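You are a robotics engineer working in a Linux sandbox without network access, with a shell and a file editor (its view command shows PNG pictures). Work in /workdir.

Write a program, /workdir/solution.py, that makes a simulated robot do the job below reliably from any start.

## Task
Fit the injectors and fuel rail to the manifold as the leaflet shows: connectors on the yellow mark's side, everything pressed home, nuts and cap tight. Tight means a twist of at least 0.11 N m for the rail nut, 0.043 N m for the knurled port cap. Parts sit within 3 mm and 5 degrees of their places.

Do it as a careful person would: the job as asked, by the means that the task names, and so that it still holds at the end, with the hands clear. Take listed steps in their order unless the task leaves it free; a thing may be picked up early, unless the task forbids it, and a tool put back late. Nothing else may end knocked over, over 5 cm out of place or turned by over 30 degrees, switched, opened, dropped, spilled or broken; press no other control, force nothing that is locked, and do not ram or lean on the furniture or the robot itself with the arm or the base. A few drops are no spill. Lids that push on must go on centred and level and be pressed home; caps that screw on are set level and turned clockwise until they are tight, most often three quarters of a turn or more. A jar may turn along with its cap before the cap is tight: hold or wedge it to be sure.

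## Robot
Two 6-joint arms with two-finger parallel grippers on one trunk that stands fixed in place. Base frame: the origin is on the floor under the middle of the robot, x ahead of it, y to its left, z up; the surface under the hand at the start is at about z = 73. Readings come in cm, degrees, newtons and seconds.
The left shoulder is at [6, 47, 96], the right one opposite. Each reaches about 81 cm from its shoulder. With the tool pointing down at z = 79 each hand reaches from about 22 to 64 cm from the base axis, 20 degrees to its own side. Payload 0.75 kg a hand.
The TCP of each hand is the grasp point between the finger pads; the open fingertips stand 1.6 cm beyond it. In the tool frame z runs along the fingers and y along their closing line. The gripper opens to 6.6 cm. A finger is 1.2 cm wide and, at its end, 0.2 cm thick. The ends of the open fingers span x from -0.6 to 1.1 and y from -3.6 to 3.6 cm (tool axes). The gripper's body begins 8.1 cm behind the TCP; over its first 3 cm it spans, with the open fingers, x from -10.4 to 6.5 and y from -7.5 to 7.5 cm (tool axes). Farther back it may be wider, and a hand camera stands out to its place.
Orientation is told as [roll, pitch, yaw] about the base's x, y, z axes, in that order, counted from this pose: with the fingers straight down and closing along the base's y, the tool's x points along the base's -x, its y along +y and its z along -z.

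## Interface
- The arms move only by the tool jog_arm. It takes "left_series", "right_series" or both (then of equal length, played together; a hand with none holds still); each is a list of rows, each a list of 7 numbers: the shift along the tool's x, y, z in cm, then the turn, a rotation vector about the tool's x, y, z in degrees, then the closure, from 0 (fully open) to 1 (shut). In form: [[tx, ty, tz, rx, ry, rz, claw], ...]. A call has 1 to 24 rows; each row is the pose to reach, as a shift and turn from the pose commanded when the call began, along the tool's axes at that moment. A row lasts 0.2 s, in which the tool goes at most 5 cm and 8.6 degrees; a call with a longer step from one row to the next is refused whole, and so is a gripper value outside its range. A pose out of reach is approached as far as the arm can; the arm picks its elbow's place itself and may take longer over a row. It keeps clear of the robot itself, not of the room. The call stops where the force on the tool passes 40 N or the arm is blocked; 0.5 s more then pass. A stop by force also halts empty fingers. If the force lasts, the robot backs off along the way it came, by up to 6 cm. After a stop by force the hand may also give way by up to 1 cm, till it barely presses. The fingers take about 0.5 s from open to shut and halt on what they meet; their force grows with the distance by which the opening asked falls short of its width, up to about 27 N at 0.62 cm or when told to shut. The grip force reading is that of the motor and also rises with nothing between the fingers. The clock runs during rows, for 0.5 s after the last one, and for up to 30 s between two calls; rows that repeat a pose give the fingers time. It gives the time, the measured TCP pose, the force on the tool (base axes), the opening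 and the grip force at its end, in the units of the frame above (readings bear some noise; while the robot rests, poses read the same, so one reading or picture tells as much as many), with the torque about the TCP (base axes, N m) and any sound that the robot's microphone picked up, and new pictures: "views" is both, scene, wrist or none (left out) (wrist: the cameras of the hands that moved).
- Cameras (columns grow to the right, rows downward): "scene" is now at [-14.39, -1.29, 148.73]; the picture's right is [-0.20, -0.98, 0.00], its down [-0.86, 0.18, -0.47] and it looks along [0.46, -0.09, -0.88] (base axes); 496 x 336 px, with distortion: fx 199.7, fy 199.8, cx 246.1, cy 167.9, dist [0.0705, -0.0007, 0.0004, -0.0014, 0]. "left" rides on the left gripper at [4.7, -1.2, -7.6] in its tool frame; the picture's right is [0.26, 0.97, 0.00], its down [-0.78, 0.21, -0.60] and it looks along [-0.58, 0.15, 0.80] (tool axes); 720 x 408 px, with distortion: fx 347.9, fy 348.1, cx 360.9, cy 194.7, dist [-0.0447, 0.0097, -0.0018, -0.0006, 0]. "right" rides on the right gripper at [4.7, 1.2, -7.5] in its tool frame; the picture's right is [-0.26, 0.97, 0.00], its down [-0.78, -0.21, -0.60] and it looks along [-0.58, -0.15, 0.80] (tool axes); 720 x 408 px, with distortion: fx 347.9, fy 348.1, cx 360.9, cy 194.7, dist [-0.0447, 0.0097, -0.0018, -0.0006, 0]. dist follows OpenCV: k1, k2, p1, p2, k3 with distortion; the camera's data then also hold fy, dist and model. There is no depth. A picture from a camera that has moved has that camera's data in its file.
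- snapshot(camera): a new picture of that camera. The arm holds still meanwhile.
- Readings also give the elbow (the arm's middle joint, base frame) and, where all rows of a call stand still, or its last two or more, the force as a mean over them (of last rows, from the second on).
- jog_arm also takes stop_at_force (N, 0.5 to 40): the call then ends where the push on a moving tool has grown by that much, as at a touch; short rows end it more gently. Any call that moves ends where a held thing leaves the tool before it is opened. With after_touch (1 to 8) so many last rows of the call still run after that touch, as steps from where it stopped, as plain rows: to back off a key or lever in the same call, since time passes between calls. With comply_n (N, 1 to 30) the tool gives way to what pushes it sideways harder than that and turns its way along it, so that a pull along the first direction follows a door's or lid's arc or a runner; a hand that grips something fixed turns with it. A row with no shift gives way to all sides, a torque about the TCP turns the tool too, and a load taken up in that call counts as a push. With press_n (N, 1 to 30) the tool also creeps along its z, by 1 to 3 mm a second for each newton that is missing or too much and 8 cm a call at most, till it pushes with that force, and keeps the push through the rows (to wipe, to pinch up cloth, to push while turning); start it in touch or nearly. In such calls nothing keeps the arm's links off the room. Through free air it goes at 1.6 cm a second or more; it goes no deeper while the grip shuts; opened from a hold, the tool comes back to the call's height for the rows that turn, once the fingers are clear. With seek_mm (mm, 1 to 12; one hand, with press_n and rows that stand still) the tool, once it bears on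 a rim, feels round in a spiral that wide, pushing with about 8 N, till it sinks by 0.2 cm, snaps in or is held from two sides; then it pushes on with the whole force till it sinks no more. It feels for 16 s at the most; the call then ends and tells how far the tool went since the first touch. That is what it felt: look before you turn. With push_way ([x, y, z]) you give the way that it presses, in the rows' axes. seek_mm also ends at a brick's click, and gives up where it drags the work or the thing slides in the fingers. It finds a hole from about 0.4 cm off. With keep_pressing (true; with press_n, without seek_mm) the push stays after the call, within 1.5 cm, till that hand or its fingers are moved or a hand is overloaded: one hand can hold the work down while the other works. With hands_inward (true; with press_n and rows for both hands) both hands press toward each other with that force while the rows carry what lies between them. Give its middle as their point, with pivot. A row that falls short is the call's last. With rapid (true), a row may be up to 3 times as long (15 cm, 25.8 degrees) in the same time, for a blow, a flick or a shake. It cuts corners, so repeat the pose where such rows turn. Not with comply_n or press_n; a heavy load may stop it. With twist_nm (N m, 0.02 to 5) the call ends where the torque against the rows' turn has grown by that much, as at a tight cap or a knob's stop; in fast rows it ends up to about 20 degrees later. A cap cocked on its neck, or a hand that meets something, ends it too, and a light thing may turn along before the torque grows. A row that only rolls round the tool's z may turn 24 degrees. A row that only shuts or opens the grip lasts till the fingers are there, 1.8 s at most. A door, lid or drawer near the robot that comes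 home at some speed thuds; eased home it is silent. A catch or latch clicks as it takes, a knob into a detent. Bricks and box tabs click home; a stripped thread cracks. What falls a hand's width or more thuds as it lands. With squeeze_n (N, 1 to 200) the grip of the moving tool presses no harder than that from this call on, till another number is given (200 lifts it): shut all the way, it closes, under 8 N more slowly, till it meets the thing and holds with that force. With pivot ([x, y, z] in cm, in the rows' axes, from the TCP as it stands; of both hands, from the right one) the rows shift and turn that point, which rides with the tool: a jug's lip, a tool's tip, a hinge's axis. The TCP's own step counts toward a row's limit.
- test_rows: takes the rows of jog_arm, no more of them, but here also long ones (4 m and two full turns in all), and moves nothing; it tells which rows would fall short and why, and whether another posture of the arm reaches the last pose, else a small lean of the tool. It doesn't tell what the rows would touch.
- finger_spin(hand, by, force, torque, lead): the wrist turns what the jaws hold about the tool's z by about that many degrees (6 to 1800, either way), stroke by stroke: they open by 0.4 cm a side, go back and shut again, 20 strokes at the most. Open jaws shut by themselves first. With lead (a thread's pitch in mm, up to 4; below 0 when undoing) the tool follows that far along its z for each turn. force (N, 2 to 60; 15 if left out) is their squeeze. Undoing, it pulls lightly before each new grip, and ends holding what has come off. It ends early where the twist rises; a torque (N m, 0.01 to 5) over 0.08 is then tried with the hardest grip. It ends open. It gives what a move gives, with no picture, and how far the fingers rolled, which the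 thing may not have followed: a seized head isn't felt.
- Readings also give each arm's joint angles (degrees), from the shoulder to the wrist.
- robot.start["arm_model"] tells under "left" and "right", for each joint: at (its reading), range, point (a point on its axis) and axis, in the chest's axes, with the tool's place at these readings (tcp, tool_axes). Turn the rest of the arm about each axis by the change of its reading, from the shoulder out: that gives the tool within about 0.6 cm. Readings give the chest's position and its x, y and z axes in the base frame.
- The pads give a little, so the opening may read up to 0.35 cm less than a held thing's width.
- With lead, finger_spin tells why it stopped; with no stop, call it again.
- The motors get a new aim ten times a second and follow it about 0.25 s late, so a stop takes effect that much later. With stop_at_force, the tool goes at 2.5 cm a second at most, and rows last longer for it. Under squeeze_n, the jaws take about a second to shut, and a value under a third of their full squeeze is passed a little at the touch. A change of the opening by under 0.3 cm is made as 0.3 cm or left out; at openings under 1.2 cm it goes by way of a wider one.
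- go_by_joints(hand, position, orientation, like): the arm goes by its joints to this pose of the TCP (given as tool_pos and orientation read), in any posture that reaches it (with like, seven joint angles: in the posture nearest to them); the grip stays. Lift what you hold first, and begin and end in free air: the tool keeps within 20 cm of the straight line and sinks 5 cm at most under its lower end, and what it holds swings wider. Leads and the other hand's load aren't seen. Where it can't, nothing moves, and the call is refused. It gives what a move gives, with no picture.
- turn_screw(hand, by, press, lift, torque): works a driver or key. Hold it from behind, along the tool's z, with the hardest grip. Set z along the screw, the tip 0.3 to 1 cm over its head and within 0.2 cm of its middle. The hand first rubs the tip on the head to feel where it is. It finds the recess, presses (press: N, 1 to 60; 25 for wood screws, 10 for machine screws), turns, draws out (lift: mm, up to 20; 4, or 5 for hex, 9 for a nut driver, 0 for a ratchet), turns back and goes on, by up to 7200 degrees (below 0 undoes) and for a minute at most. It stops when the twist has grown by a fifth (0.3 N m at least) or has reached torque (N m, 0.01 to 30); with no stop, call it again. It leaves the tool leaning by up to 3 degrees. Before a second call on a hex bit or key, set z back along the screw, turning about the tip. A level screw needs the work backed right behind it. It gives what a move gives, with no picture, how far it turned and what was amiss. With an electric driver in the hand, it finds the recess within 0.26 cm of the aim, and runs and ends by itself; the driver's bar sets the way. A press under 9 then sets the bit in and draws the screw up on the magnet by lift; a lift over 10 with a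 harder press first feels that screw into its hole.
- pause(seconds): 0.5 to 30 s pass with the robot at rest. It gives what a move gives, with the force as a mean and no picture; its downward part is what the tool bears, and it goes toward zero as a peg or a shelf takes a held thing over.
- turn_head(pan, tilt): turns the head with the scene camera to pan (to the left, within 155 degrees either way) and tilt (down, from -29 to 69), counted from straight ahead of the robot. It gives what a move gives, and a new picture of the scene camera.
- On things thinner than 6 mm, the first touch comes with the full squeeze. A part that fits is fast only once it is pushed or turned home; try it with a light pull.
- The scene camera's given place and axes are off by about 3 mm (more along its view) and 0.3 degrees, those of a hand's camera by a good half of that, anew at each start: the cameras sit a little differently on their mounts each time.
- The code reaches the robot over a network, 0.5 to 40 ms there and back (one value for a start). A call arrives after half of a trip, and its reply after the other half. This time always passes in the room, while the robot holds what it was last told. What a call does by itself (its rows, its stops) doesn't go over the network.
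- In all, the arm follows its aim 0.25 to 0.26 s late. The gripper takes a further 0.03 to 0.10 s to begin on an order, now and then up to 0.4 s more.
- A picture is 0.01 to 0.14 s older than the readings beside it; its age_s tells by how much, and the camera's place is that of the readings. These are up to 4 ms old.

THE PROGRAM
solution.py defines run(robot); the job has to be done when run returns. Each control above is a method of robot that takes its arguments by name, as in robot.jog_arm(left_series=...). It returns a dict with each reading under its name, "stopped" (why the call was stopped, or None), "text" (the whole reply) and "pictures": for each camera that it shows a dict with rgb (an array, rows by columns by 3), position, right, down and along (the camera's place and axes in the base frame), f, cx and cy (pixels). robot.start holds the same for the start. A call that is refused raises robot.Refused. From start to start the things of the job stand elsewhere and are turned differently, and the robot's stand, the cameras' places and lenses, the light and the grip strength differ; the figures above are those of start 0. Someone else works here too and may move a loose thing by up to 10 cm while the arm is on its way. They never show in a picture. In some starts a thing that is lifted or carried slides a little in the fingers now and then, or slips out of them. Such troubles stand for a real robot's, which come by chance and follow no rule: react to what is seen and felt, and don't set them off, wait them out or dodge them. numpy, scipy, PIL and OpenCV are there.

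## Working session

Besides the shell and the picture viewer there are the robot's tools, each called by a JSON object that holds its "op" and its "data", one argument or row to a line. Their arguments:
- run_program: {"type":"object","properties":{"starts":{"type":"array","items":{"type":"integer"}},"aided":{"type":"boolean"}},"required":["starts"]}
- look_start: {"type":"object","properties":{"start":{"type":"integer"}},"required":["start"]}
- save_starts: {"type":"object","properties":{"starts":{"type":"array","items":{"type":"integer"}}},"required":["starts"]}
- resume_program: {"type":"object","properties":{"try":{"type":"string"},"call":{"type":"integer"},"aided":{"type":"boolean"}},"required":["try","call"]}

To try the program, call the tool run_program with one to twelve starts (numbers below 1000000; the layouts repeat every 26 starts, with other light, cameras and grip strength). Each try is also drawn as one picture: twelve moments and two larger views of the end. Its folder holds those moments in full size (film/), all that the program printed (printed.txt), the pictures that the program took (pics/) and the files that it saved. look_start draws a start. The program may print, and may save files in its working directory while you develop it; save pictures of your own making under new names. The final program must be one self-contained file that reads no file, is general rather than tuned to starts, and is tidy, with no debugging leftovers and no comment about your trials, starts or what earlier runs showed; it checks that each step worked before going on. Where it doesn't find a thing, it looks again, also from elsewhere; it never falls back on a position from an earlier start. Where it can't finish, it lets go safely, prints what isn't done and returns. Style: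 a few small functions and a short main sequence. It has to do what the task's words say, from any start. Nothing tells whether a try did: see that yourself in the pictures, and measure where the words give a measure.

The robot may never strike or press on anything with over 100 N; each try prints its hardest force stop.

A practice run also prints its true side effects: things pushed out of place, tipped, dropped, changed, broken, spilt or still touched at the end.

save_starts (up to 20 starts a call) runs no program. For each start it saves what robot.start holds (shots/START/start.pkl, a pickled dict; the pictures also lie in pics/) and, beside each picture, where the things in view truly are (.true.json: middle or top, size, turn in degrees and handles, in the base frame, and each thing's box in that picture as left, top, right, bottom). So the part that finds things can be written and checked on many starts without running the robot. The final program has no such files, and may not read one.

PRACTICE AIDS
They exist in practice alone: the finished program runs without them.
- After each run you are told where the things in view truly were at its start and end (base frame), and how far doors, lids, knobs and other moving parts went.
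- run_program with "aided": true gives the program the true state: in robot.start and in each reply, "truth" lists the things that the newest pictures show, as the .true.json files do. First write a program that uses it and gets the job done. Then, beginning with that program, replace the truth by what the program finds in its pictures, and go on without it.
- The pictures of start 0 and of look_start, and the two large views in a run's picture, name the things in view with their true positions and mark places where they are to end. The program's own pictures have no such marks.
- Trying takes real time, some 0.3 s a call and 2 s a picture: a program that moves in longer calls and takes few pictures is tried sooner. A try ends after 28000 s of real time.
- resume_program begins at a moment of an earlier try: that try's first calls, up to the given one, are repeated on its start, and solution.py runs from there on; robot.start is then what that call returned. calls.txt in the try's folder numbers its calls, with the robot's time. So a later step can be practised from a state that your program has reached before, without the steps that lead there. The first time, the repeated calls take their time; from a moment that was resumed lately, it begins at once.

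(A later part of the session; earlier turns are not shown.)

```bash
cd /workdir && cat dev/calls.py; python3 dev/calls.py 034_start14 1072 1077; python3 dev/calls.py 034_start14 1093 1098; sed -n 1,60p dev/show.py
```

```text
exec(open('/workdir/dev/show.py').read().split("if __name__")[0])
import re
d=sys.argv[1];a,b=map(int,sys.argv[2:4])
ck=sorted(glob.glob(f'runs/{d}/ck_*'),key=lambda f:int(re.search(r'ck_(\d+)',f)[1]))[0]
things,arms=load_ck(ck)
for c,name,kw,rep,ex in logs(d):
    if a<=c<=b and name=='jog_arm':
        A=arms['right_series' in kw];A.sounds=[];A.read(dict(rep,text=''));T=A.pose;rows=kw[A.side+'_series']
        print(c,A.side[0],len(rows),'claw',round(rows[-1][6],2),'tip',carry(T,(PAD_X,0,TIP_Z)),'z',T[:3,2],'F',A.force,'w',A.width,rep[A.side+'_grip_force'],'t',rep['clock'],(rep['stopped'] or '')[:60])
1072 r 4 claw 1.0 tip [32.39 -9.74 74.85] z [ 0.02 -0.39 -0.92] F [ -6.4 -11.7   4.9] w 2.15 26.4 t 1600.2 
1073 r 3 claw 1.0 tip [ 32.27 -10.01  77.35] z [ 0.01 -0.41 -0.91] F [  2.5   5.4 -10.4] w 2.15 26.4 t 1601.3 
1076 r 16 claw 1.0 tip [33.22 -8.07 82.94] z [ 0.06 -0.3  -0.95] F [-2.1 -3.5 -0.6] w 0.0 20.6 t 1604.4 stopped in row 3 (right hand): the held thing left the tool;
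1077 r 4 claw 0.51 tip [33.22 -8.07 82.94] z [ 0.06 -0.3  -0.95] F [-2.6 -3.1 -0.6] w 3.18 0.1 t 1605.9 
1093 r 4 claw 1.0 tip [33.51 -7.63 74.72] z [ 0.02 -0.38 -0.92] F [-10.7 -19.    4.2] w 2.18 26.0 t 1622.8 
1094 r 4 claw 1.0 tip [33.4  -7.73 77.12] z [ 0.01 -0.39 -0.92] F [  2.3   2.7 -10.4] w 2.15 26.4 t 1624.2 
1097 r 17 claw 1.0 tip [34.88 -4.99 99.82] z [ 0.23 -0.01 -0.97] F [ -6.4 -10.2  -6.8] w 0.0 20.5 t 1628.6 stopped in row 10 (right hand): the held thing left the tool
1098 r 4 claw 0.5 tip [34.92 -4.84 99.79] z [ 0.23 -0.01 -0.97] F [ 0.4  0.9 -0.2] w 3.29 0.0 t 1630.1 
exec(open('/workdir/dev/lib.py').read())
def records(d):
    f=open(f'/workdir/runs/{d}/out.pkl','rb')
    while True:
        try: yield pickle.load(f)
        except Exception: return
def toview(k):
    v=View.__new__(View);v.__dict__.update(k);v.rgb=cv2.imdecode(k['rgb'],1)[...,::-1].copy();v.free=cv2.imdecode(k['free'],0);return v
def kept(d,calls=None): return [toview(k) for t,k in records(d) if t=='view' and (calls is None or k['call'] in calls)]
def logs(d): return [k for t,k in records(d) if t=='log']
KINDS={k.name:k for k in LOOSE+(MANIFOLD,LEAFLET,base_plate().kind)}
def things_of(v): return [Thing(KINDS[n],T,f) for n,T,f in v.things]
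def load_ck(path):
    st=pickle.load(open(path,'rb'));things=[]
    for d in st['things']:
        t=Thing(KINDS[d['kind']],d['pose']);t.__dict__.update(d,kind=t.kind);things.append(t)
    arms=[]
    for d in st['arms']:
        a=Arm.__new__(Arm);a.__dict__.update(d);a.things=things;a.held=d['held'] and things[d['held']];arms.append(a)
    return things,arms
if __name__=='__main__':
    want=[]
    for a in sys.argv[2:]:
        if a.isdigit(): want.append(int(a))
        elif a[0].isdigit(): x,y=a.split('-');want+=range(int(x),int(y)+1)
    full='full' in sys.argv
    ims=[]
    for v in kept(sys.argv[1],want):
            cx=400 if v.side=='left' else 320
            im=v.rgb
            if 'model' in sys.argv: im=draw(v,[(t.shape,t.pose) for t in things_of(v)[3:] if apart(t.middle,v.eye)<35],1)
            im=(im if full else cv2.resize(im[20:260,cx-140:cx+140],None,fx=1.15,fy=1.15,interpolation=cv2.INTER_CUBIC)).copy()
            cv2.putText(im,str(v.call),(2,14),0,0.5,(255,255,0),1,cv2.LINE_AA);ims.append(im)
    n=2 if full else 5
    ims+=[0*ims[0]]*(-len(ims)%n if len(ims)>n else 0)
    cv2.imwrite('v/o.jpg',np.vstack([np.hstack(ims[i:i+n]) for i in range(0,len(ims),n)])[...,::-1],[1,88])
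```

```bash
cd /workdir && grep -B3 -A1 "left the tool" runs/032_start13/notes.txt runs/034_start20/notes.txt runs/02*/notes.txt | cut -c1-220
```

```text
runs/032_start13/notes.txt-[740] shut 1.22 33.2 [-0.07  0.06  0.11] [-0.17 -0.2  -0.03]
runs/032_start13/notes.txt-[743] in hand 0.56 [-0.01  0.03 -0.1 ] [-1.76 -0.88 -0.08]
runs/032_start13/notes.txt-[743]    in hand 90 | true [30.9, 7.7] z [75.9, 77.7] tilt 90 yaw -149 mine-true [0.9 0.6 0.1]
runs/032_start13/notes.txt:[744]    ! jog_arm stopped in row 6 (right hand): the held thing left the tool; 
runs/032_start13/notes.txt-[744] TROUBLE the injector slipped from the fingers
--
runs/032_start13/notes.txt-[1026] shut 1.3 33.4 [ 0.1   0.05 -0.08] [0.11 0.03 0.36]
runs/032_start13/notes.txt-[1029] in hand 0.67 [-0.11  0.07 -0.01] [-0.23  0.7   0.05]
runs/032_start13/notes.txt-[1029]    in hand 1 | true [23.6, -32.7] z [76.3, 77.3] tilt 1 yaw 9 mine-true [0.4 1.  0.4]
runs/032_start13/notes.txt:[1030]    ! jog_arm heard: thud | stopped in row 12 (right hand): the held thing left the tool; 
runs/032_start13/notes.txt-[1030] TROUBLE the nut slipped from the fingers
--
runs/032_start13/notes.txt-[1439] shut 4.06 33.1 [-0.17  0.14 -0.01] [-0.08 -0.22  0.37]
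runs/032_start13/notes.txt-[1442] SLID 0.09 [ 0.38  0.01 -0.19] [ 1.03 -8.15  0.43]
runs/032_start13/notes.txt-[1442]    in hand 86 | true [37.0, 2.5] z [72.3, 77.9] tilt 78 yaw 4 mine-true [0.9 1.1 3.3]
runs/032_start13/notes.txt:[1443]    ! jog_arm stopped in row 1 (right hand): the held thing left the tool; 
runs/032_start13/notes.txt-[1443] TROUBLE the regulator slipped from the fingers
--
runs/034_start20/notes.txt-[667] shut 0.8 32.6 [ 0.09 -0.13  0.  ] [ 0.05 -0.05  0.24]
runs/034_start20/notes.txt-[670] in hand 0.86 [0.11 0.   0.11] [-0.77 -0.72  0.21]
runs/034_start20/notes.txt-[670]    in hand 90 | true [59.2, 11.7] z [75.8, 77.6] tilt 90 yaw -152 mine-true [ 0.  -0.5 -0.1]
runs/034_start20/notes.txt:[671]    ! jog_arm stopped in row 5 (left hand): the held thing left the tool; 
runs/034_start20/notes.txt-[671] TROUBLE the injector slipped from the fingers
--
runs/025_start0/notes.txt-[1072] CHECKPOINT stuck
runs/025_start0/notes.txt-[1073] settle [0.2]
runs/025_start0/notes.txt-[1075] settle [0.22 0.05]
runs/025_start0/notes.txt:[1081]    ! jog_arm stopped in row 3 (right hand): the held thing left the tool; the commanded pose is now the measured one stopped in row 3 (right hand): the held thing left the tool; the comma
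runs/025_start0/notes.txt-[1084] stroke 12 3.6 turned 0.0 [85.0, 86.0] [1.5  1.72 1.45 1.55 1.58 1.45 1.55] [ 0.    0.07  0.05  0.01 -0.03  0.01 -0.05] [-0.14  0.03 -0.25]
runs/025_start0/notes.txt-[1086] CHECKPOINT stuck
runs/025_start0/notes.txt-[1087] settle [0.05]
runs/025_start0/notes.txt-[1088] settle [0.08]
runs/025_start0/notes.txt:[1091]    ! jog_arm stopped in row 3 (right hand): the held thing left the tool; the commanded pose is now the measured one stopped in row 3 (right hand): the held thing left the tool; the comma
runs/025_start0/notes.txt-[1097] stroke 17 27.3 turned -5.0 [85.0, 86.0] [1.5  1.55 1.34 1.43 1.51 1.39 1.41] [ 0.   -0.01 -0.05 -0.22 -0.13  0.04 -0.28] [-0.06  0.02 -0.25]
runs/025_start0/notes.txt-[1099] CHECKPOINT stuck
runs/025_start0/notes.txt-[1100] settle [0.05]
runs/025_start0/notes.txt-[1101] settle [0.06]
runs/025_start0/notes.txt:[1105]    ! jog_arm stopped in row 3 (right hand): the held thing left the tool; the commanded pose is now the measured one stopped in row 3 (right hand): the held thing left the tool; the comma
runs/025_start0/notes.txt:[1108]    ! jog_arm stopped in row 3 (right hand): the held thing left the tool; the commanded pose is now the measured one stopped in row 3 (right hand): the held thing left the tool; the comma
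runs/025_start0/notes.txt-[1110] stroke 22 4.4 turned 0.0 [85.0, 86.0] [1.45 1.56 1.48 1.5  1.58 1.5  1.48] [ 0.    0.    0.02 -0.06  0.01 -0.03  0.01] [ 0.14 -0.02 -0.25]
runs/025_start0/notes.txt-[1112] CHECKPOINT stuck
runs/025_start0/notes.txt-[1113] settle [0.08]
runs/025_start0/notes.txt-[1116] settle [0.2  0.13 0.04]
runs/025_start0/notes.txt:[1120]    ! jog_arm stopped in row 3 (right hand): the held thing left the tool; the commanded pose is now the measured one stopped in row 3 (right hand): the held thing left the tool; the comma
runs/025_start0/notes.txt:[1123]    ! jog_arm stopped in row 3 (right hand): the held thing left the tool; the commanded pose is now the measured one stopped in row 3 (right hand): the held thing left the tool; the comma
runs/025_start0/notes.txt-[1125] stroke 200 2.2 turned 1.0 [85.0, 86.0] [1.43 1.6  1.5  1.5  1.6  1.51 1.5 ] [ 0.   -0.    0.05 -0.01 -0.02  0.   -0.02] [-0.01  0.02 -0.28]
runs/025_start0/notes.txt-[1127] CHECKPOINT stuck
runs/025_start0/notes.txt-[1128] settle [0.07]
runs/025_start0/notes.txt-[1129] settle [0.09]
runs/025_start0/notes.txt:[1133]    ! jog_arm stopped in row 3 (right hand): the held thing left the tool; the commanded pose is now the measured one stopped in row 3 (right hand): the held thing left the tool; the comma
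runs/025_start0/notes.txt:[1136]    ! jog_arm stopped in row 3 (right hand): the held thing left the tool; the commanded pose is now the measured one stopped in row 3 (right hand): the held thing left the tool; the comma
runs/025_start0/notes.txt-[1138] stroke 200 1.9 turned -1.0 [85.0, 86.0] [1.43 1.58 1.5  1.51 1.6  1.51 1.5 ] [ 0.   -0.05  0.03 -0.07  0.01  0.01 -0.02] [-0.15  0.03 -0.24]
--
runs/026_start0/notes.txt-[1302]    truth rail nut [50.7, 3.0, 85.5] [85.0, 86.0] tilt 0 yaw -127.0
runs/026_start0/notes.txt-[1305] settle [0.11]
runs/026_start0/notes.txt-[1310] settle [0.14 0.11 0.17 0.24 0.18]
runs/026_start0/notes.txt:[1312]    ! jog_arm stopped in row 17 (left hand): the held thing left the tool; 
runs/026_start0/notes.txt:[1312] stroke 2964.5 1.38 0.0 0.07 [ 0.77  1.27 -0.45]  the held thing left the tool; the commanded pose 
runs/026_start0/notes.txt-[1314]    truth rail nut [50.7, 3.0, 85.5] [85.0, 86.0] tilt 0 yaw -128.0
--
runs/029_start12/notes.txt-[1067] manifold 0.72 [-0.05 -0.05  0.06] [0.28 0.08 0.17]
runs/029_start12/notes.txt-[1068] settle [0.03]
runs/029_start12/notes.txt-[1070] set down [0.12 0.02 0.  ] [-13.6  -7.8   4. ]
runs/029_start12/notes.txt:[1071]    ! jog_arm stopped in row 9 (right hand): the held thing left the tool; 
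runs/029_start12/notes.txt-[1071] TROUBLE the nut slipped from the fingers
--
runs/029_start12/notes.txt-[1517] in hand 0 [0.38 0.38 0.3 ] [0.68 0.68 0.55] [ 0.02 -0.01  0.01] [ 0.52  1.39 -0.03]
runs/029_start12/notes.txt-[1517]    in hand | true [41.6, -39.1] z [84.8, 92.0] tilt 38 yaw -142 mine-true [0.9 0.5 0. ]
runs/029_start12/notes.txt-[1517] lowered [0.34 0.15 0.76] [-3.7 -2.4  7.9]
runs/029_start12/notes.txt:[1524]    ! jog_arm stopped in row 3 (right hand): the held thing left the tool; 
runs/029_start12/notes.txt-[1524] TROUBLE the regulator slipped from the fingers
--
runs/029_start26/notes.txt-[1123] stroke -0.07 (-0 w1.30 M0.12 d0.00) (-56 w1.33 M0.05 d0.06*) (-57 w1.33 M0.07 d0.09*) | true [50.7, 3.0] z [85.0, 86.0] tilt 0 yaw -130 mine-true [0.9 1.  0.8]
runs/029_start26/notes.txt-[1127] settle [0.37 0.54 0.26]
runs/029_start26/notes.txt-[1133] UNSETTLED [0.17 0.17 0.2  0.17 0.21]
runs/029_start26/notes.txt:[1135]    ! jog_arm stopped in row 17 (left hand): the held thing left the tool; 
runs/029_start26/notes.txt-[1137] stroke -0.11 (0 w1.33 M0.32 d0.00) (-119 w0.00 M0.10 d1.08*) | true [50.7, 3.0] z [85.0, 86.0] tilt 0 yaw -130 mine-true [0.9 1.  0.8]
runs/029_start26/notes.txt-[1140] settle [0.11]
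runs/029_start26/notes.txt-[1145] UNSETTLED [0.35 0.16 0.13 0.28 0.27]
runs/029_start26/notes.txt:[1148]    ! jog_arm stopped in row 3 (left hand): the held thing left the tool; 
runs/029_start26/notes.txt-[1150] stroke -0.12 (0 w1.30 M0.04 d0.00) (-0 w1.30 M-0.12 d0.10*) (-17 w0.00 M-0.13 d0.31*) | true [50.7, 3.0] z [85.0, 86.0] tilt 0 yaw -131 mine-true [0.9 1.  0.8]
--
runs/029_start5/notes.txt-[93] settle [0.14]
runs/029_start5/notes.txt-[94] settle [0.05]
runs/029_start5/notes.txt-[95] shut 3.46 23.8 [-0.02  0.11  0.07] [ 0.23  0.01 -0.14]
runs/029_start5/notes.txt:[97]    ! jog_arm stopped in row 1 (left hand): the held thing left the tool; 
runs/029_start5/notes.txt-[97] TROUBLE the regulator slipped from the fingers
```

```bash
cd /workdir && cat dev/t92.py; python3 dev/t92.py 034 2>&1 | cut -c1-220 | head -50; grep -h "DONE injector" runs/034_*/notes.txt | sed 's/.*tilt/tilt/' | awk '{print $4}' | sort -n | uniq -c
```

```text
exec(open('/workdir/dev/show.py').read().split("if __name")[0])
import re,os
for d in sorted(glob.glob(f'runs/{sys.argv[1]}_*')):
    run=os.path.basename(d);L=open(d+'/notes.txt').read().split('\n')
    LG={c:(name,kw,rep) for c,name,kw,rep,ex in logs(run)}
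    things,arms=load_ck(sorted(glob.glob(f'{d}/ck_*'),key=lambda f:int(re.search(r'ck_(\d+)',f)[1]))[0])
    ys=[]
    for l in L:
        w=l.split()
        if len(w)<3: continue
        if w[1:3]==['plan','stroke']: side,p,c0=w[3],w[5],int(w[0][1:-1])
        if 'check seat inj' in l: ys.append(float(re.search(r'(\S+) \|',l)[1]))
        if w[1]=='push': c1=int(w[0][1:-1])
        if 'DONE inj' in l and (abs(ys[-1])>1.8 or len(sys.argv)>2):
            A=arms[side=='right'];A.sounds=[];row=[];T0=None
            for c in range(c0,c1+4):
                if LG[c][0]!='jog_arm' or side+'_series' not in LG[c][1]: continue
                shut=lambda c:LG[c][0]=='jog_arm' and LG[c][1].get(side+'_series',[[0]*7])[-1][6]==1
                if T0 is None and not shut(c+1): continue
                A.read(dict(LG[c][2],text=''))
                if T0 is None: T0=A.pose
                D=A.pose@inv(T0);tip=carry(T0,(PAD_X,0,1.2));sh=(carry(D,tip)-tip)@T0[:3,:3]
                row.append(f"{yaw_of(D):.1f}({sh[0]:.2f} {sh[1]:.2f} {sh[2]:.2f} w{A.width:.2f})")
            print(run[4:],c1,side,p,ys[-2:],*row)
start10 540 right 22.5 [-2.59, 1.93] 0.0(-0.00 -0.00 -0.00 w2.29) -0.1(0.01 0.05 -0.06 w1.22) 2.3(0.04 0.12 -0.06 w1.22) 2.6(0.04 0.13 -0.04 w1.22) 2.5(0.01 0.14 -0.00 w1.22) 2.6(-0.01 0.12 -0.00 w1.22) 2.8(-0.29 0.09 0.
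start10 658 left 7.5 [-1.59, 4.2] -0.0(-0.00 0.00 -0.00 w2.29) 0.0(0.02 -0.04 0.03 w1.22) 1.5(0.04 -0.06 0.06 w1.22) 1.7(0.06 -0.05 0.08 w1.22) 1.7(0.10 -0.03 0.06 w1.22) 1.7(0.09 -0.03 0.07 w1.22) 1.6(-0.05 -0.05 0.31 w
start10 757 right 0.0 [-1.49, -2.55] 0.0(0.00 -0.00 -0.00 w2.25) -0.0(-0.01 -0.09 0.09 w1.22) 1.4(-0.01 -0.09 0.08 w1.22) 1.7(0.02 -0.07 0.11 w1.22) 1.7(-0.02 -0.09 0.13 w1.22) 1.7(0.04 -0.16 0.16 w1.22) 1.6(-0.03 0.01 0
start11 676 right 0.0 [0.76, -2.23] 0.0(0.00 0.00 0.00 w2.21) -0.1(0.00 0.11 0.15 w1.22) 0.0(-0.03 0.10 0.19 w1.22) -0.1(-0.01 0.08 0.20 w1.22) 0.0(-0.03 0.11 0.23 w1.22) -0.1(0.07 -0.01 0.54 w1.09) -0.2(0.04 0.01 0.52 w
start14 659 right 0.0 [0.55, 4.0] 0.0(0.00 -0.00 0.00 w2.29) -0.0(-0.01 0.05 0.03 w1.22) -0.0(-0.04 0.05 0.04 w1.22) -0.0(-0.07 0.06 0.06 w1.22) -0.0(-0.05 0.06 0.14 w1.22) -0.4(0.01 0.01 0.48 w1.11) 0.0(-0.06 0.20 0.50 
start20 893 right 7.5 [-1.73, -4.71] -0.0(-0.00 0.00 -0.00 w2.27) -0.0(0.01 0.01 0.01 w1.23) 1.7(0.03 0.01 0.03 w1.23) 2.1(0.02 0.04 0.07 w1.23) 2.1(-0.04 0.18 0.16 w1.23) 2.1(-0.05 0.19 0.16 w1.23) 2.1(-0.05 0.19 0.16 w
start9 758 right 15.0 [0.07, -2.18] 0.0(-0.00 -0.00 0.00 w2.21) -0.0(0.10 -0.05 0.13 w1.21) 0.1(0.06 -0.02 0.17 w1.21) 0.1(0.07 -0.03 0.19 w1.21) 0.2(0.10 -0.00 0.20 w1.21) -0.0(0.23 -0.04 0.39 w1.21) -0.0(0.16 -0.04 0.3
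start9 865 right 0.0 [-2.03, 4.34] -0.0(0.00 -0.00 0.00 w2.21) -0.1(-0.06 -0.02 0.04 w1.21) 1.8(-0.05 -0.03 0.04 w1.21) 2.0(-0.05 -0.05 0.07 w1.21) 2.0(-0.09 -0.02 0.09 w1.21) 2.0(-0.13 0.00 0.11 w1.21) 1.9(-0.17 0.09 0.
      1 -94
      1 -93
      2 -92
      7 -91
     14 -90
      3 -89
      1 -88
      3 -86
```

```bash
cd /workdir && grep -h "check seat inj" runs/034_*/notes.txt | sed 's/.*True [0-9] //; s/| true \[[^]]*\]//' | head -70 | paste - - | cut -c1-230; grep -h -B1 "heard: snap" runs/034_start{10,9}/notes.txt | grep -v "^--" | head -5; grep -h -A1 "heard: snap" runs/034_*/notes.txt | grep push | sed 's/.*push [0-9.]* //; s/\].*//' | awk '{print $(NF-1), $NF}' | tr '\n' ';'
```

```text
0.82 0.72 [-0.01  0.02  0.25] 0 -2.59  z [76.2, 83.2] tilt 0 yaw -93 mine-true [ 1.  -0.4  0.2]	0.86 0.69 [0.03 0.05 0.08] 0 1.93  z [76.1, 83.1] tilt 0 yaw -89 mine-true [ 1.  -0.5  0.1]
0.84 0.69 [-0.01  0.01  0.12] 0 -1.59  z [76.2, 83.2] tilt 0 yaw -92 mine-true [ 1.  -0.4  0. ]	0.86 0.71 [0.01 0.04 0.03] 1 4.2  z [76.1, 83.1] tilt 0 yaw -86 mine-true [ 1.  -0.5  0. ]
0.85 0.74 [0.01 0.01 0.13] 0 10.16  z [76.2, 83.2] tilt 0 yaw -80 mine-true [ 1.  -0.5  0. ]	0.87 0.69 [0.02 0.07 0.22] 0 -1.49  z [76.2, 83.2] tilt 0 yaw -92 mine-true [ 1.1 -0.4  0.1]
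0.86 0.67 [0.01 0.04 0.12] 0 -2.55  z [76.1, 83.1] tilt 0 yaw -93 mine-true [ 1.1 -0.4  0.1]	0.84 0.73 [0.   0.03 0.18] 0 1.61  z [76.2, 83.2] tilt 0 yaw -88 mine-true [ 1.  -0.5  0.1]
0.85 0.71 [-0.    0.01  0.04] 0 0.15  z [76.1, 83.1] tilt 0 yaw -90 mine-true [ 1.1 -0.5  0. ]	0.86 0.71 [ 0.   -0.    0.13] 0 -1.64  z [76.2, 83.2] tilt 0 yaw -92 mine-true [0.2 0.1 0. ]
0.78 0.69 [-0.04 -0.04  0.16] 1 -1.07  z [76.1, 83.1] tilt 0 yaw -91 mine-true [0.2 0.1 0.1]	0.78 0.7 [-0.02  0.05  0.22] 0 0.76  z [76.2, 83.2] tilt 0 yaw -89 mine-true [0.2 0.1 0.1]
0.86 0.68 [0.06 0.   0.06] 1 -2.23  z [76.1, 83.1] tilt 0 yaw -92 mine-true [0.3 0.1 0. ]	0.81 0.67 [-0.04  0.03  0.19] 0 4.97  z [76.2, 83.2] tilt 0 yaw -85 mine-true [0.3 0.  0.1]
0.87 0.69 [-0.04 -0.   -0.03] 1 -0.47  z [76.1, 83.1] tilt 0 yaw -90 mine-true [ 0.3  0.1 -0.1]	0.76 0.7 [0.02 0.04 0.29] 0 0.35  z [76.2, 83.2] tilt 0 yaw -90 mine-true [0.4 0.1 0.2]
0.85 0.68 [-0.01  0.02  0.09] 0 -0.06  z [76.1, 83.1] tilt 0 yaw -90 mine-true [0.4 0.1 0.1]	0.87 0.67 [0.01 0.01 0.03] 0 3.68  z [76.2, 83.2] tilt 0 yaw -86 mine-true [ 0.2  0.6 -0.1]
0.82 0.68 [-0.02  0.04  0.07] 0 -0.97  z [76.1, 83.1] tilt 0 yaw -90 mine-true [0.1 0.7 0.1]	0.86 0.68 [0.01 0.05 0.14] 0 0.55  z [76.2, 83.2] tilt 0 yaw -90 mine-true [0.2 0.6 0. ]
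0.85 0.69 [0.   0.   0.04] 0 4.0  z [76.1, 83.1] tilt 0 yaw -86 mine-true [0.1 0.6 0. ]	0.85 0.67 [-0.02  0.02  0.09] 0 1.1  z [76.2, 83.2] tilt 0 yaw -89 mine-true [ 0.2  0.6 -0. ]
0.86 0.67 [-0.02  0.03  0.02] 0 -0.35  z [76.1, 83.1] tilt 0 yaw -90 mine-true [0.2 0.6 0. ]	0.87 0.67 [ 0.01 -0.    0.17] 0 -2.01  z [76.2, 83.2] tilt 0 yaw -92 mine-true [0.2 0.7 0.1]
0.78 0.66 [-0.02 -0.01  0.09] 0 -0.05  z [76.1, 83.1] tilt 0 yaw -90 mine-true [0.2 0.6 0.1]	0.83 0.67 [-0.01  0.03  0.18] 0 -0.77  z [76.2, 83.2] tilt 0 yaw -90 mine-true [-0.3 -0.1  0.1]
0.81 0.65 [-0.    0.08  0.13] 0 0.33  z [76.1, 83.1] tilt 0 yaw -90 mine-true [-0.3 -0.2  0.1]	0.77 0.66 [-0.03  0.04  0.29] 1 2.8  z [76.2, 83.2] tilt 0 yaw -88 mine-true [-0.3 -0.2  0.2]
0.81 0.66 [ 0.02 -0.01  0.17] 1 -0.77  z [76.1, 83.1] tilt 0 yaw -91 mine-true [-0.3 -0.2  0.1]	0.83 0.65 [0.01 0.01 0.16] 0 0.86  z [76.2, 83.2] tilt 0 yaw -89 mine-true [-0.4 -0.1  0. ]
0.84 0.66 [-0.01  0.04  0.06] 0 1.42  z [76.1, 83.1] tilt 0 yaw -89 mine-true [-0.4 -0.2  0. ]	0.82 0.66 [-0.01  0.02  0.24] 0 0.44  z [76.2, 83.2] tilt 0 yaw -90 mine-true [-0.2 -0.2  0.1]
0.81 0.68 [0.   0.02 0.12] 0 -0.44  z [76.1, 83.1] tilt 0 yaw -91 mine-true [-0.2 -0.1  0.1]	0.85 0.69 [0.03 0.   0.19] 0 1.07  z [76.2, 83.2] tilt 0 yaw -89 mine-true [0.6 0.3 0.1]
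0.88 0.69 [-0.01  0.04  0.09] 0 0.51  z [76.1, 83.1] tilt 0 yaw -90 mine-true [0.6 0.4 0.1]	0.87 0.7 [0.02 0.03 0.15] 0 -2.92  z [76.2, 83.2] tilt 0 yaw -93 mine-true [0.5 0.5 0. ]
0.85 0.67 [-0.    0.05  0.03] 1 -1.09  z [76.1, 83.1] tilt 0 yaw -91 mine-true [0.6 0.4 0. ]	0.87 0.69 [-0.03  0.01  0.17] 0 -1.62  z [76.2, 83.2] tilt 0 yaw -92 mine-true [0.5 0.4 0.1]
0.82 0.66 [-0.01  0.03  0.05] 0 0.66  z [76.1, 83.1] tilt 0 yaw -90 mine-true [0.5 0.4 0. ]	0.81 0.68 [-0.    0.03  0.28] 0 -1.73  z [76.2, 83.2] tilt 0 yaw -92 mine-true [0.5 0.4 0.2]
0.86 0.69 [-0.04 -0.01  0.03] 0 -4.71  z [76.1, 83.1] tilt 0 yaw -94 mine-true [0.4 0.4 0. ]	0.87 0.64 [0.01 0.01 0.15] 0 0.74  z [76.2, 83.2] tilt 0 yaw -90 mine-true [0.5 0.3 0.1]
0.86 0.68 [ 0.01 -0.    0.09] 0 1.42  z [76.1, 83.1] tilt 0 yaw -88 mine-true [0.5 0.4 0.1]	0.84 0.66 [0.03 0.04 0.16] 0 -0.01  z [76.2, 83.2] tilt 0 yaw -90 mine-true [0.5 0.3 0.1]
0.84 0.68 [-0.02  0.04  0.04] 0 -0.15  z [76.1, 83.1] tilt 0 yaw -90 mine-true [0.5 0.3 0. ]	0.86 0.67 [-0.01  0.02  0.18] 0 1.07  z [76.2, 83.2] tilt 0 yaw -89 mine-true [0.4 0.3 0.1]
0.85 0.67 [-0.02  0.07 -0.02] 1 0.58  z [76.1, 83.1] tilt 0 yaw -90 mine-true [ 0.4  0.3 -0. ]	0.86 0.66 [-0.02  0.05  0.16] 0 -1.9  z [76.2, 83.2] tilt 0 yaw -93 mine-true [0.5 0.4 0.1]
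0.85 0.65 [0.03 0.01 0.09] 0 -0.55  z [76.1, 83.1] tilt 0 yaw -90 mine-true [0.5 0.3 0.1]	0.84 0.68 [0.01 0.01 0.24] 0 -0.24  z [76.2, 83.2] tilt 0 yaw -91 mine-true [0.8 0.1 0.1]
0.84 0.7 [0.01 0.02 0.05] 0 -0.08  z [76.1, 83.1] tilt 0 yaw -90 mine-true [0.8 0.1 0. ]	0.82 0.69 [-0.01  0.04  0.24] 0 0.83  z [76.2, 83.2] tilt 0 yaw -90 mine-true [0.7 0.1 0.1]
0.84 0.64 [-0.07  0.02  0.01] 1 0.92  z [76.1, 83.1] tilt 0 yaw -90 mine-true [0.7 0.1 0. ]	0.89 0.66 [0.02 0.03 0.17] 0 -10.64  z [76.2, 83.2] tilt 0 yaw -101 mine-true [0.7 0.1 0.1]
0.85 0.68 [-0.04  0.    0.1 ] 0 -0.91  z [76.2, 83.2] tilt 0 yaw -91 mine-true [ 0.7  0.1 -0. ]	0.81 0.68 [-0.02  0.03  0.08] 0 -0.52  z [76.1, 83.1] tilt 0 yaw -91 mine-true [0.7 0.1 0.1]
0.8 0.7 [0.01 0.02 0.36] 0 -0.72  z [76.2, 83.2] tilt 0 yaw -91 mine-true [0.8 0.1 0.2]	0.8 0.71 [0.01 0.04 0.24] 0 -0.25  z [76.1, 83.1] tilt 0 yaw -91 mine-true [0.8 0.1 0.2]
0.83 0.75 [0.01 0.01 0.23] 0 2.04  z [76.2, 83.2] tilt 0 yaw -87 mine-true [-0.1  0.4  0.1]	0.83 0.72 [0.02 0.07 0.07] 1 1.53  z [76.1, 83.1] tilt 0 yaw -89 mine-true [-0.1  0.4  0.1]
0.83 0.73 [-0.01  0.02  0.28] 0 4.1  z [76.2, 83.2] tilt 0 yaw -86 mine-true [-0.   0.4  0.2]	0.85 0.75 [-0.    0.01  0.06] 0 -0.61  z [76.1, 83.1] tilt 0 yaw -91 mine-true [0.  0.4 0.1]
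0.82 0.69 [-0.02  0.05  0.22] 1 0.07  z [76.2, 83.2] tilt 0 yaw -91 mine-true [0.1 0.4 0.1]	0.81 0.75 [ 0.   -0.   -0.03] 0 -2.18  z [76.1, 83.1] tilt 0 yaw -92 mine-true [ 0.1  0.5 -0. ]
0.86 0.71 [-0.03  0.03  0.21] 0 -2.03  z [76.2, 83.2] tilt 0 yaw -92 mine-true [0.2 0.5 0.1]	0.86 0.73 [ 0.    0.04 -0.01] 0 4.34  z [76.1, 83.1] tilt 0 yaw -86 mine-true [ 0.2  0.4 -0. ]
[536] to turn 0.17
[540]    ! jog_arm heard: snap
[653] to turn 0.1
[658]    ! jog_arm heard: snap
[753] to turn 0.09
15. 24.;18. 22.;15. 18.;13. 15.;14. 19.;16. 20.;16. 19.;14. 17.;9. 11.;17. 20.;16. -2.;13. 12.;13. 17.;16. 20.;18. 22.;12. 13.;12. 17.;[9. 7.;14. 18.;14. 18.;11. 19.;9. 12.;11. 16.;12. 14.;18. 21.;14. 15.;14. 16.;17. 18.;22. 24.;10. 12.;13. 14.;8. 12.;12. 13.;12. 17.;16. 19.;16. 18.;17. 15.;[10. 8.;
```

```bash
cd /workdir && for r in runs/034_start{10,11,17,20,5,8,9} runs/032_start{13,2,22,24,4}; do echo == $r; awk '/CHECKPOINT before rail/{p=1} /DONE rail|TROUBLE the right arm/{if(p)print; p=0} p' $r/notes.txt | grep -E "lowered|push|heard|pressed|DONE|before press" | tail -13 | cut -c1-190; done
```

```text
== runs/034_start10
[1001] lowered [-0.02  0.03  0.71] [-0.9 -1.4  1.3]
[1007] push 3.6 [ 2. 11. 12. 18. 22.] [0.5  0.58 0.59 0.6  0.62] [-0.02 -0.01] [ 0.2 -0.2 25.9]
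[1014] before press | true [48.6, -4.1] z [81.8, 86.5] tilt 0 yaw -90 mine-true [ 1.1 -0.5 -0. ]
[1028] push 4.5 [ 2. 11. 15. 19. 25. 28.] [0.63 0.66 0.67 0.68 0.68 0.68] [-0.08 -0.05] [ 4.7  4.  33. ]
[1029] pressed -0.12 tilt 7.97
[1033] before press | true [48.6, -4.1] z [81.8, 86.5] tilt 0 yaw -90 mine-true [ 1.1 -0.5 -0. ]
[1046] push 4.9 [ 3. 12. 14. 21. 26.] [0.59 0.61 0.62 0.65 0.65] [-0.05  0.01] [13.7 14.9 31.2]
[1047] pressed -0.01 tilt 31.98
[1054] DONE rail | true [48.6, -4.1] z [81.8, 86.5] tilt 0 yaw -90 mine-true [ 1.1 -0.5 -0. ]
== runs/034_start11
[994] lowered [ 0.01 -0.02  0.78] [2.9 2.7 5.8]
[1007] push 6.0 [ 0. 13. 14. 19. 10. 12. 10.  8. 10. 12. 16. 22.] [0.53 0.76 0.76 0.79 2.25 2.55 3.22 3.81 4.12 4.44 4.49 5.  ] [-0.47 -0.86] [ 9.2 -2.  28.5]
[1011]    ! jog_arm heard: pop | stopped in row 4 (right hand): the force on the tool passed its limit at 49 N (the readings are from after the stop); 
== runs/034_start17
[889] lowered [-0.06 -0.04  0.64] [-2.9 -7.4  0.6]
[894] push 2.0 [ 2.  8. 14. 18. 29.] [0.48 0.72 0.73 0.72 0.74] [ 0.07 -0.03] [ 7.6 10.  30.6]
[900] before press | true [38.6, 0.9] z [81.8, 86.5] tilt 0 yaw -90 mine-true [-0.3 -0.2 -0.1]
[910] push 4.2 [ 2. 16. 23. 25. 26.] [0.44 0.46 0.47 0.48 0.48] [-0.05 -0.08] [-2.3 -3.6 30.5]
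[911] pressed -0.03 tilt 16.05
[915] before press | true [38.6, 0.9] z [81.8, 86.5] tilt 0 yaw -90 mine-true [-0.3 -0.2 -0.1]
[927] push 4.7 [ 5. 11. 16. 21. 22. -5.] [0.36 0.37 0.37 0.38 0.36 0.36] [-0.07 -0.01] [-3.5 -4.3  0.1]
[927] pressed 0.02 tilt 32.09
[934] DONE rail | true [38.6, 0.9] z [81.8, 86.5] tilt 0 yaw -90 mine-true [-0.3 -0.2 -0.1]
== runs/034_start20
[1024] lowered [-0.02 -0.06  0.74] [-3.4 -3.   2.1]
[1032] push 4.4 [ 0.  7. 14. 20. 21. 19. 27.] [0.4  0.72 0.78 0.79 0.78 0.81 0.85] [-0.   -0.06] [ 5.2  4.  31.7]
[1039] before press | true [43.6, -14.2] z [81.8, 86.5] tilt 0 yaw -90 mine-true [ 0.5  0.4 -0.1]
[1047] push 3.5 [ 4. 16. 21. 29.] [0.37 0.39 0.4  0.41] [-0.    0.07] [ 2.7  2.  32.7]
[1048] pressed -0.06 tilt 32.09
[1052] before press | true [43.6, -14.2] z [81.8, 86.5] tilt 0 yaw -90 mine-true [ 0.5  0.4 -0.1]
[1062] push 5.1 [ 3. 14. 17. 24. 26. 28.] [0.36 0.38 0.37 0.38 0.38 0.38] [-0.02 -0.01] [ 1.4  1.5 32.9]
[1063] pressed -0.06 tilt 7.95
[1070] DONE rail | true [43.6, -14.1] z [81.8, 86.5] tilt 0 yaw -90 mine-true [ 0.5  0.3 -0.1]
== runs/034_start5
[947] lowered [ 0.04  0.07 -0.02] [-20.4 -12.7   1.8]
[953] push 2.0 [ 7. 13. 16. 22. 21. 22.] [0.03 0.03 0.04 0.06 0.19 0.23] [0.03 0.02] [-18.1  -8.2  24.2]
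[959] before press | true [58.6, 0.9] z [81.8, 86.5] tilt 0 yaw -90 mine-true [ 0.5  0.3 -0. ]
[972] push 4.9 [ 6. 11. 15. 21. 27.] [0.4  0.42 0.43 0.43 0.45] [-0.03 -0.05] [-3.3  0.  31.8]
[973] pressed 0.02 tilt 24.12
[978] before press | true [58.6, 0.9] z [81.8, 86.5] tilt 0 yaw -90 mine-true [ 0.5  0.3 -0. ]
[989] push 5.0 [ 4. 12. 12. 20. 22. -4.] [0.32 0.34 0.34 0.36 0.4  0.31] [-0.06  0.  ] [-7.7  3.5  1.4]
[989] pressed -0.02 tilt 39.95
[996] DONE rail | true [58.6, 0.9] z [81.8, 86.5] tilt 0 yaw -90 mine-true [ 0.5  0.3 -0. ]
== runs/034_start8
[929] lowered [-0.02  0.08  0.68] [1.8 0.9 4.1]
[934] push 3.4 [ 1. 12. 17. 22.] [0.34 0.51 0.53 0.54] [ 0.04 -0.06] [ 8.1  3.3 25.8]
[941] before press | true [43.6, -24.1] z [81.8, 86.5] tilt 0 yaw -90 mine-true [ 0.8  0.  -0.1]
[952] push 5.4 [ 0. 15. 20. 25. 28.] [0.48 0.54 0.54 0.56 0.56] [-0.07 -0.04] [ 2.9  1.3 33.8]
[953] pressed -0.15 tilt 8.23
[957] before press | true [43.6, -24.1] z [81.8, 86.5] tilt 0 yaw -90 mine-true [ 0.8  0.  -0.1]
[966] push 4.8 [ 5. 15. 20. 25. 29.] [0.37 0.4  0.41 0.43 0.44] [-0.01 -0.02] [ 5.2  1.4 33.6]
[967] pressed -0.04 tilt 24.02
[974] DONE rail | true [43.6, -24.1] z [81.8, 86.5] tilt 0 yaw -90 mine-true [ 0.8  0.  -0.1]
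== runs/034_start9
[1001] lowered [0.14 0.18 1.69] [3.8 2.5 7.3]
[1010] lowered [0.08 0.09 1.71] [4.7 2.6 7.3]
[1018] lowered [-0.01 -0.02  1.71] [-13.1  -7.5   6. ]
[1026] lowered [0.11 0.08 1.65] [7.1 3.  9.7]
[1071] lowered [0.02 0.   0.78] [-2.3 -2.6  2.3]
[1077] push 3.0 [ 3. 11. 16. 18. 23.] [0.54 0.58 0.6  0.61 0.69] [ 0.03 -0.05] [-0.6  0.9 26.1]
[1084] before press | true [58.7, -9.1] z [81.8, 86.5] tilt 0 yaw -90 mine-true [-0.1  0.4 -0.1]
[1095] push 4.3 [ 5. 16. 16. 26. 24. 31.] [0.44 0.48 0.49 0.53 0.53 0.54] [ 0.01 -0.05] [14.7  6.1 34.9]
[1096] pressed -0.08 tilt 15.78
[1100] before press | true [58.6, -9.1] z [81.8, 86.5] tilt 0 yaw -90 mine-true [ 0.   0.4 -0.1]
[1112] push 5.0 [ 6. 11. 16. 19. 24. -6.] [0.49 0.51 0.53 0.55 0.55 0.46] [-0.07  0.  ] [-13.3 -11.3  -0.7]
[1112] pressed -0.04 tilt 40.09
[1120] DONE rail | true [58.6, -9.1] z [81.8, 86.5] tilt 0 yaw -90 mine-true [ 0.   0.4 -0.1]
== runs/032_start13
[969] lowered [-0.01 -0.06  0.8 ] [2.  2.4 2.5]
[974] push 3.4 [ 3. 11. 19. 23.] [0.35 0.51 0.52 0.52] [-0.02 -0.03] [ 1.1 -1.4 26.6]
[991] push 4.2 [ 6. 15. 21. 28.] [0.33 0.35 0.36 0.38] [-0.07  0.03] [ 1.8 -0.3 32.1]
[992] pressed -0.01 tilt 40.01
[1006] push 3.4 [ 5. 15. 22. 26. 28.] [0.26 0.28 0.29 0.3  0.31] [0.02 0.02] [ 3.2  3.5 31.9]
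[1007] pressed -0.06 tilt 15.94
[1010] DONE rail | true [43.6, -24.1] z [81.8, 86.5] tilt 0 yaw -90 mine-true [ 0.5  0.8 -0. ]
== runs/032_start2
[952] lowered [0.07 0.07 0.79] [-7.1 -6.9  0.5]
[958] push 2.8 [ 2. 14. 19. 18. 25.] [0.47 0.57 0.6  0.61 0.61] [ 0.01 -0.04] [ 0.4  1.1 28.2]
[979] push 4.5 [ 3. 15. 15. 25. 22. 27.] [0.45 0.47 0.48 0.49 0.49 0.5 ] [-0.16 -0.02] [-6.9 -7.7 31.7]
[980] pressed -0.14 tilt 16.0
[996] push 4.3 [ 6. 10. 16. 19. 26. 26.] [0.47 0.48 0.49 0.5  0.49 0.5 ] [-0.03 -0.1 ] [-3.8 -3.8 30.5]
[997] pressed -0.02 tilt 32.09
[1000] DONE rail | true [48.6, -4.1] z [81.8, 86.5] tilt 0 yaw -90 mine-true [ 0.9 -0.  -0.1]
== runs/032_start22
[846] lowered [0.   0.13 0.86] [1.9 1.7 2.5]
[851] push 2.0 [ 6. 10. 16. 23.] [0.25 0.25 0.25 0.26] [ 0.04 -0.02] [ 1.9  1.6 25.1]
[872] push 5.1 [ 2. 10. 17. 25. 26. 28.] [0.51 0.53 0.54 0.55 0.55 0.55] [-0.13 -0.14] [ 7.2  5.6 33.1]
[873] pressed -0.08 tilt 8.0
[891] push 6.0 [ 2. 12. 17. 23. 24. 30.] [0.37 0.38 0.38 0.4  0.4  0.4 ] [ 0.02 -0.1 ] [ 2.8  5.1 36.4]
[892] pressed -0.04 tilt 24.07
[895] DONE rail | true [43.6, -4.1] z [81.8, 86.5] tilt 0 yaw -90 mine-true [ 0.4  0.  -0. ]
== runs/032_start24
[870] lowered [ 0.04 -0.1   0.88] [ 2.  -0.5  4.4]
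[876] push 6.0 [ 3. 15. 17. 21. 24.] [0.66 0.72 0.73 0.74 0.74] [-0.02 -0.05] [-1.4 -2.8 29.9]
[897] push 4.5 [-1. 14. 18. 22. 25. 28.] [0.57 0.61 0.62 0.63 0.64 0.64] [-0.18 -0.05] [ 1.6 -0.4 32.9]
[898] pressed -0.18 tilt 16.02
[912] push 4.4 [ 6. 14. 21. 22. 27.] [0.53 0.54 0.54 0.55 0.55] [-0.06 -0.1 ] [ 2.6  2.7 31.6]
[913] pressed -0.09 tilt 8.08
[916] DONE rail | true [43.7, -24.1] z [81.8, 86.5] tilt 0 yaw -90 mine-true [-0.6 -0.1 -0. ]
== runs/032_start4
[918] lowered [0.07 0.04 0.91] [ 3.3 -4.3  3.3]
[925] push 3.4 [ 4. 10. 12. 16. 20. 26.] [0.61 0.72 0.72 0.73 0.73 0.77] [0.02 0.01] [ 3.  -5.3 29.1]
[943] push 5.4 [ 5. 14. 13. 18. 26. 30.] [0.36 0.36 0.36 0.36 0.36 0.36] [-0.01  0.03] [ 4.4 -6.5 35.1]
[944] pressed 0.01 tilt 8.22
[960] push 5.0 [ 3. 13. 20. 24. 28.] [0.41 0.42 0.43 0.43 0.43] [-0.1  -0.09] [-3.4 -0.7 32.9]
[961] pressed -0.06 tilt 31.76
[964] DONE rail | true [43.6, -4.1] z [81.8, 86.5] tilt 0 yaw -90 mine-true [ 0.8  0.4 -0.1]
```

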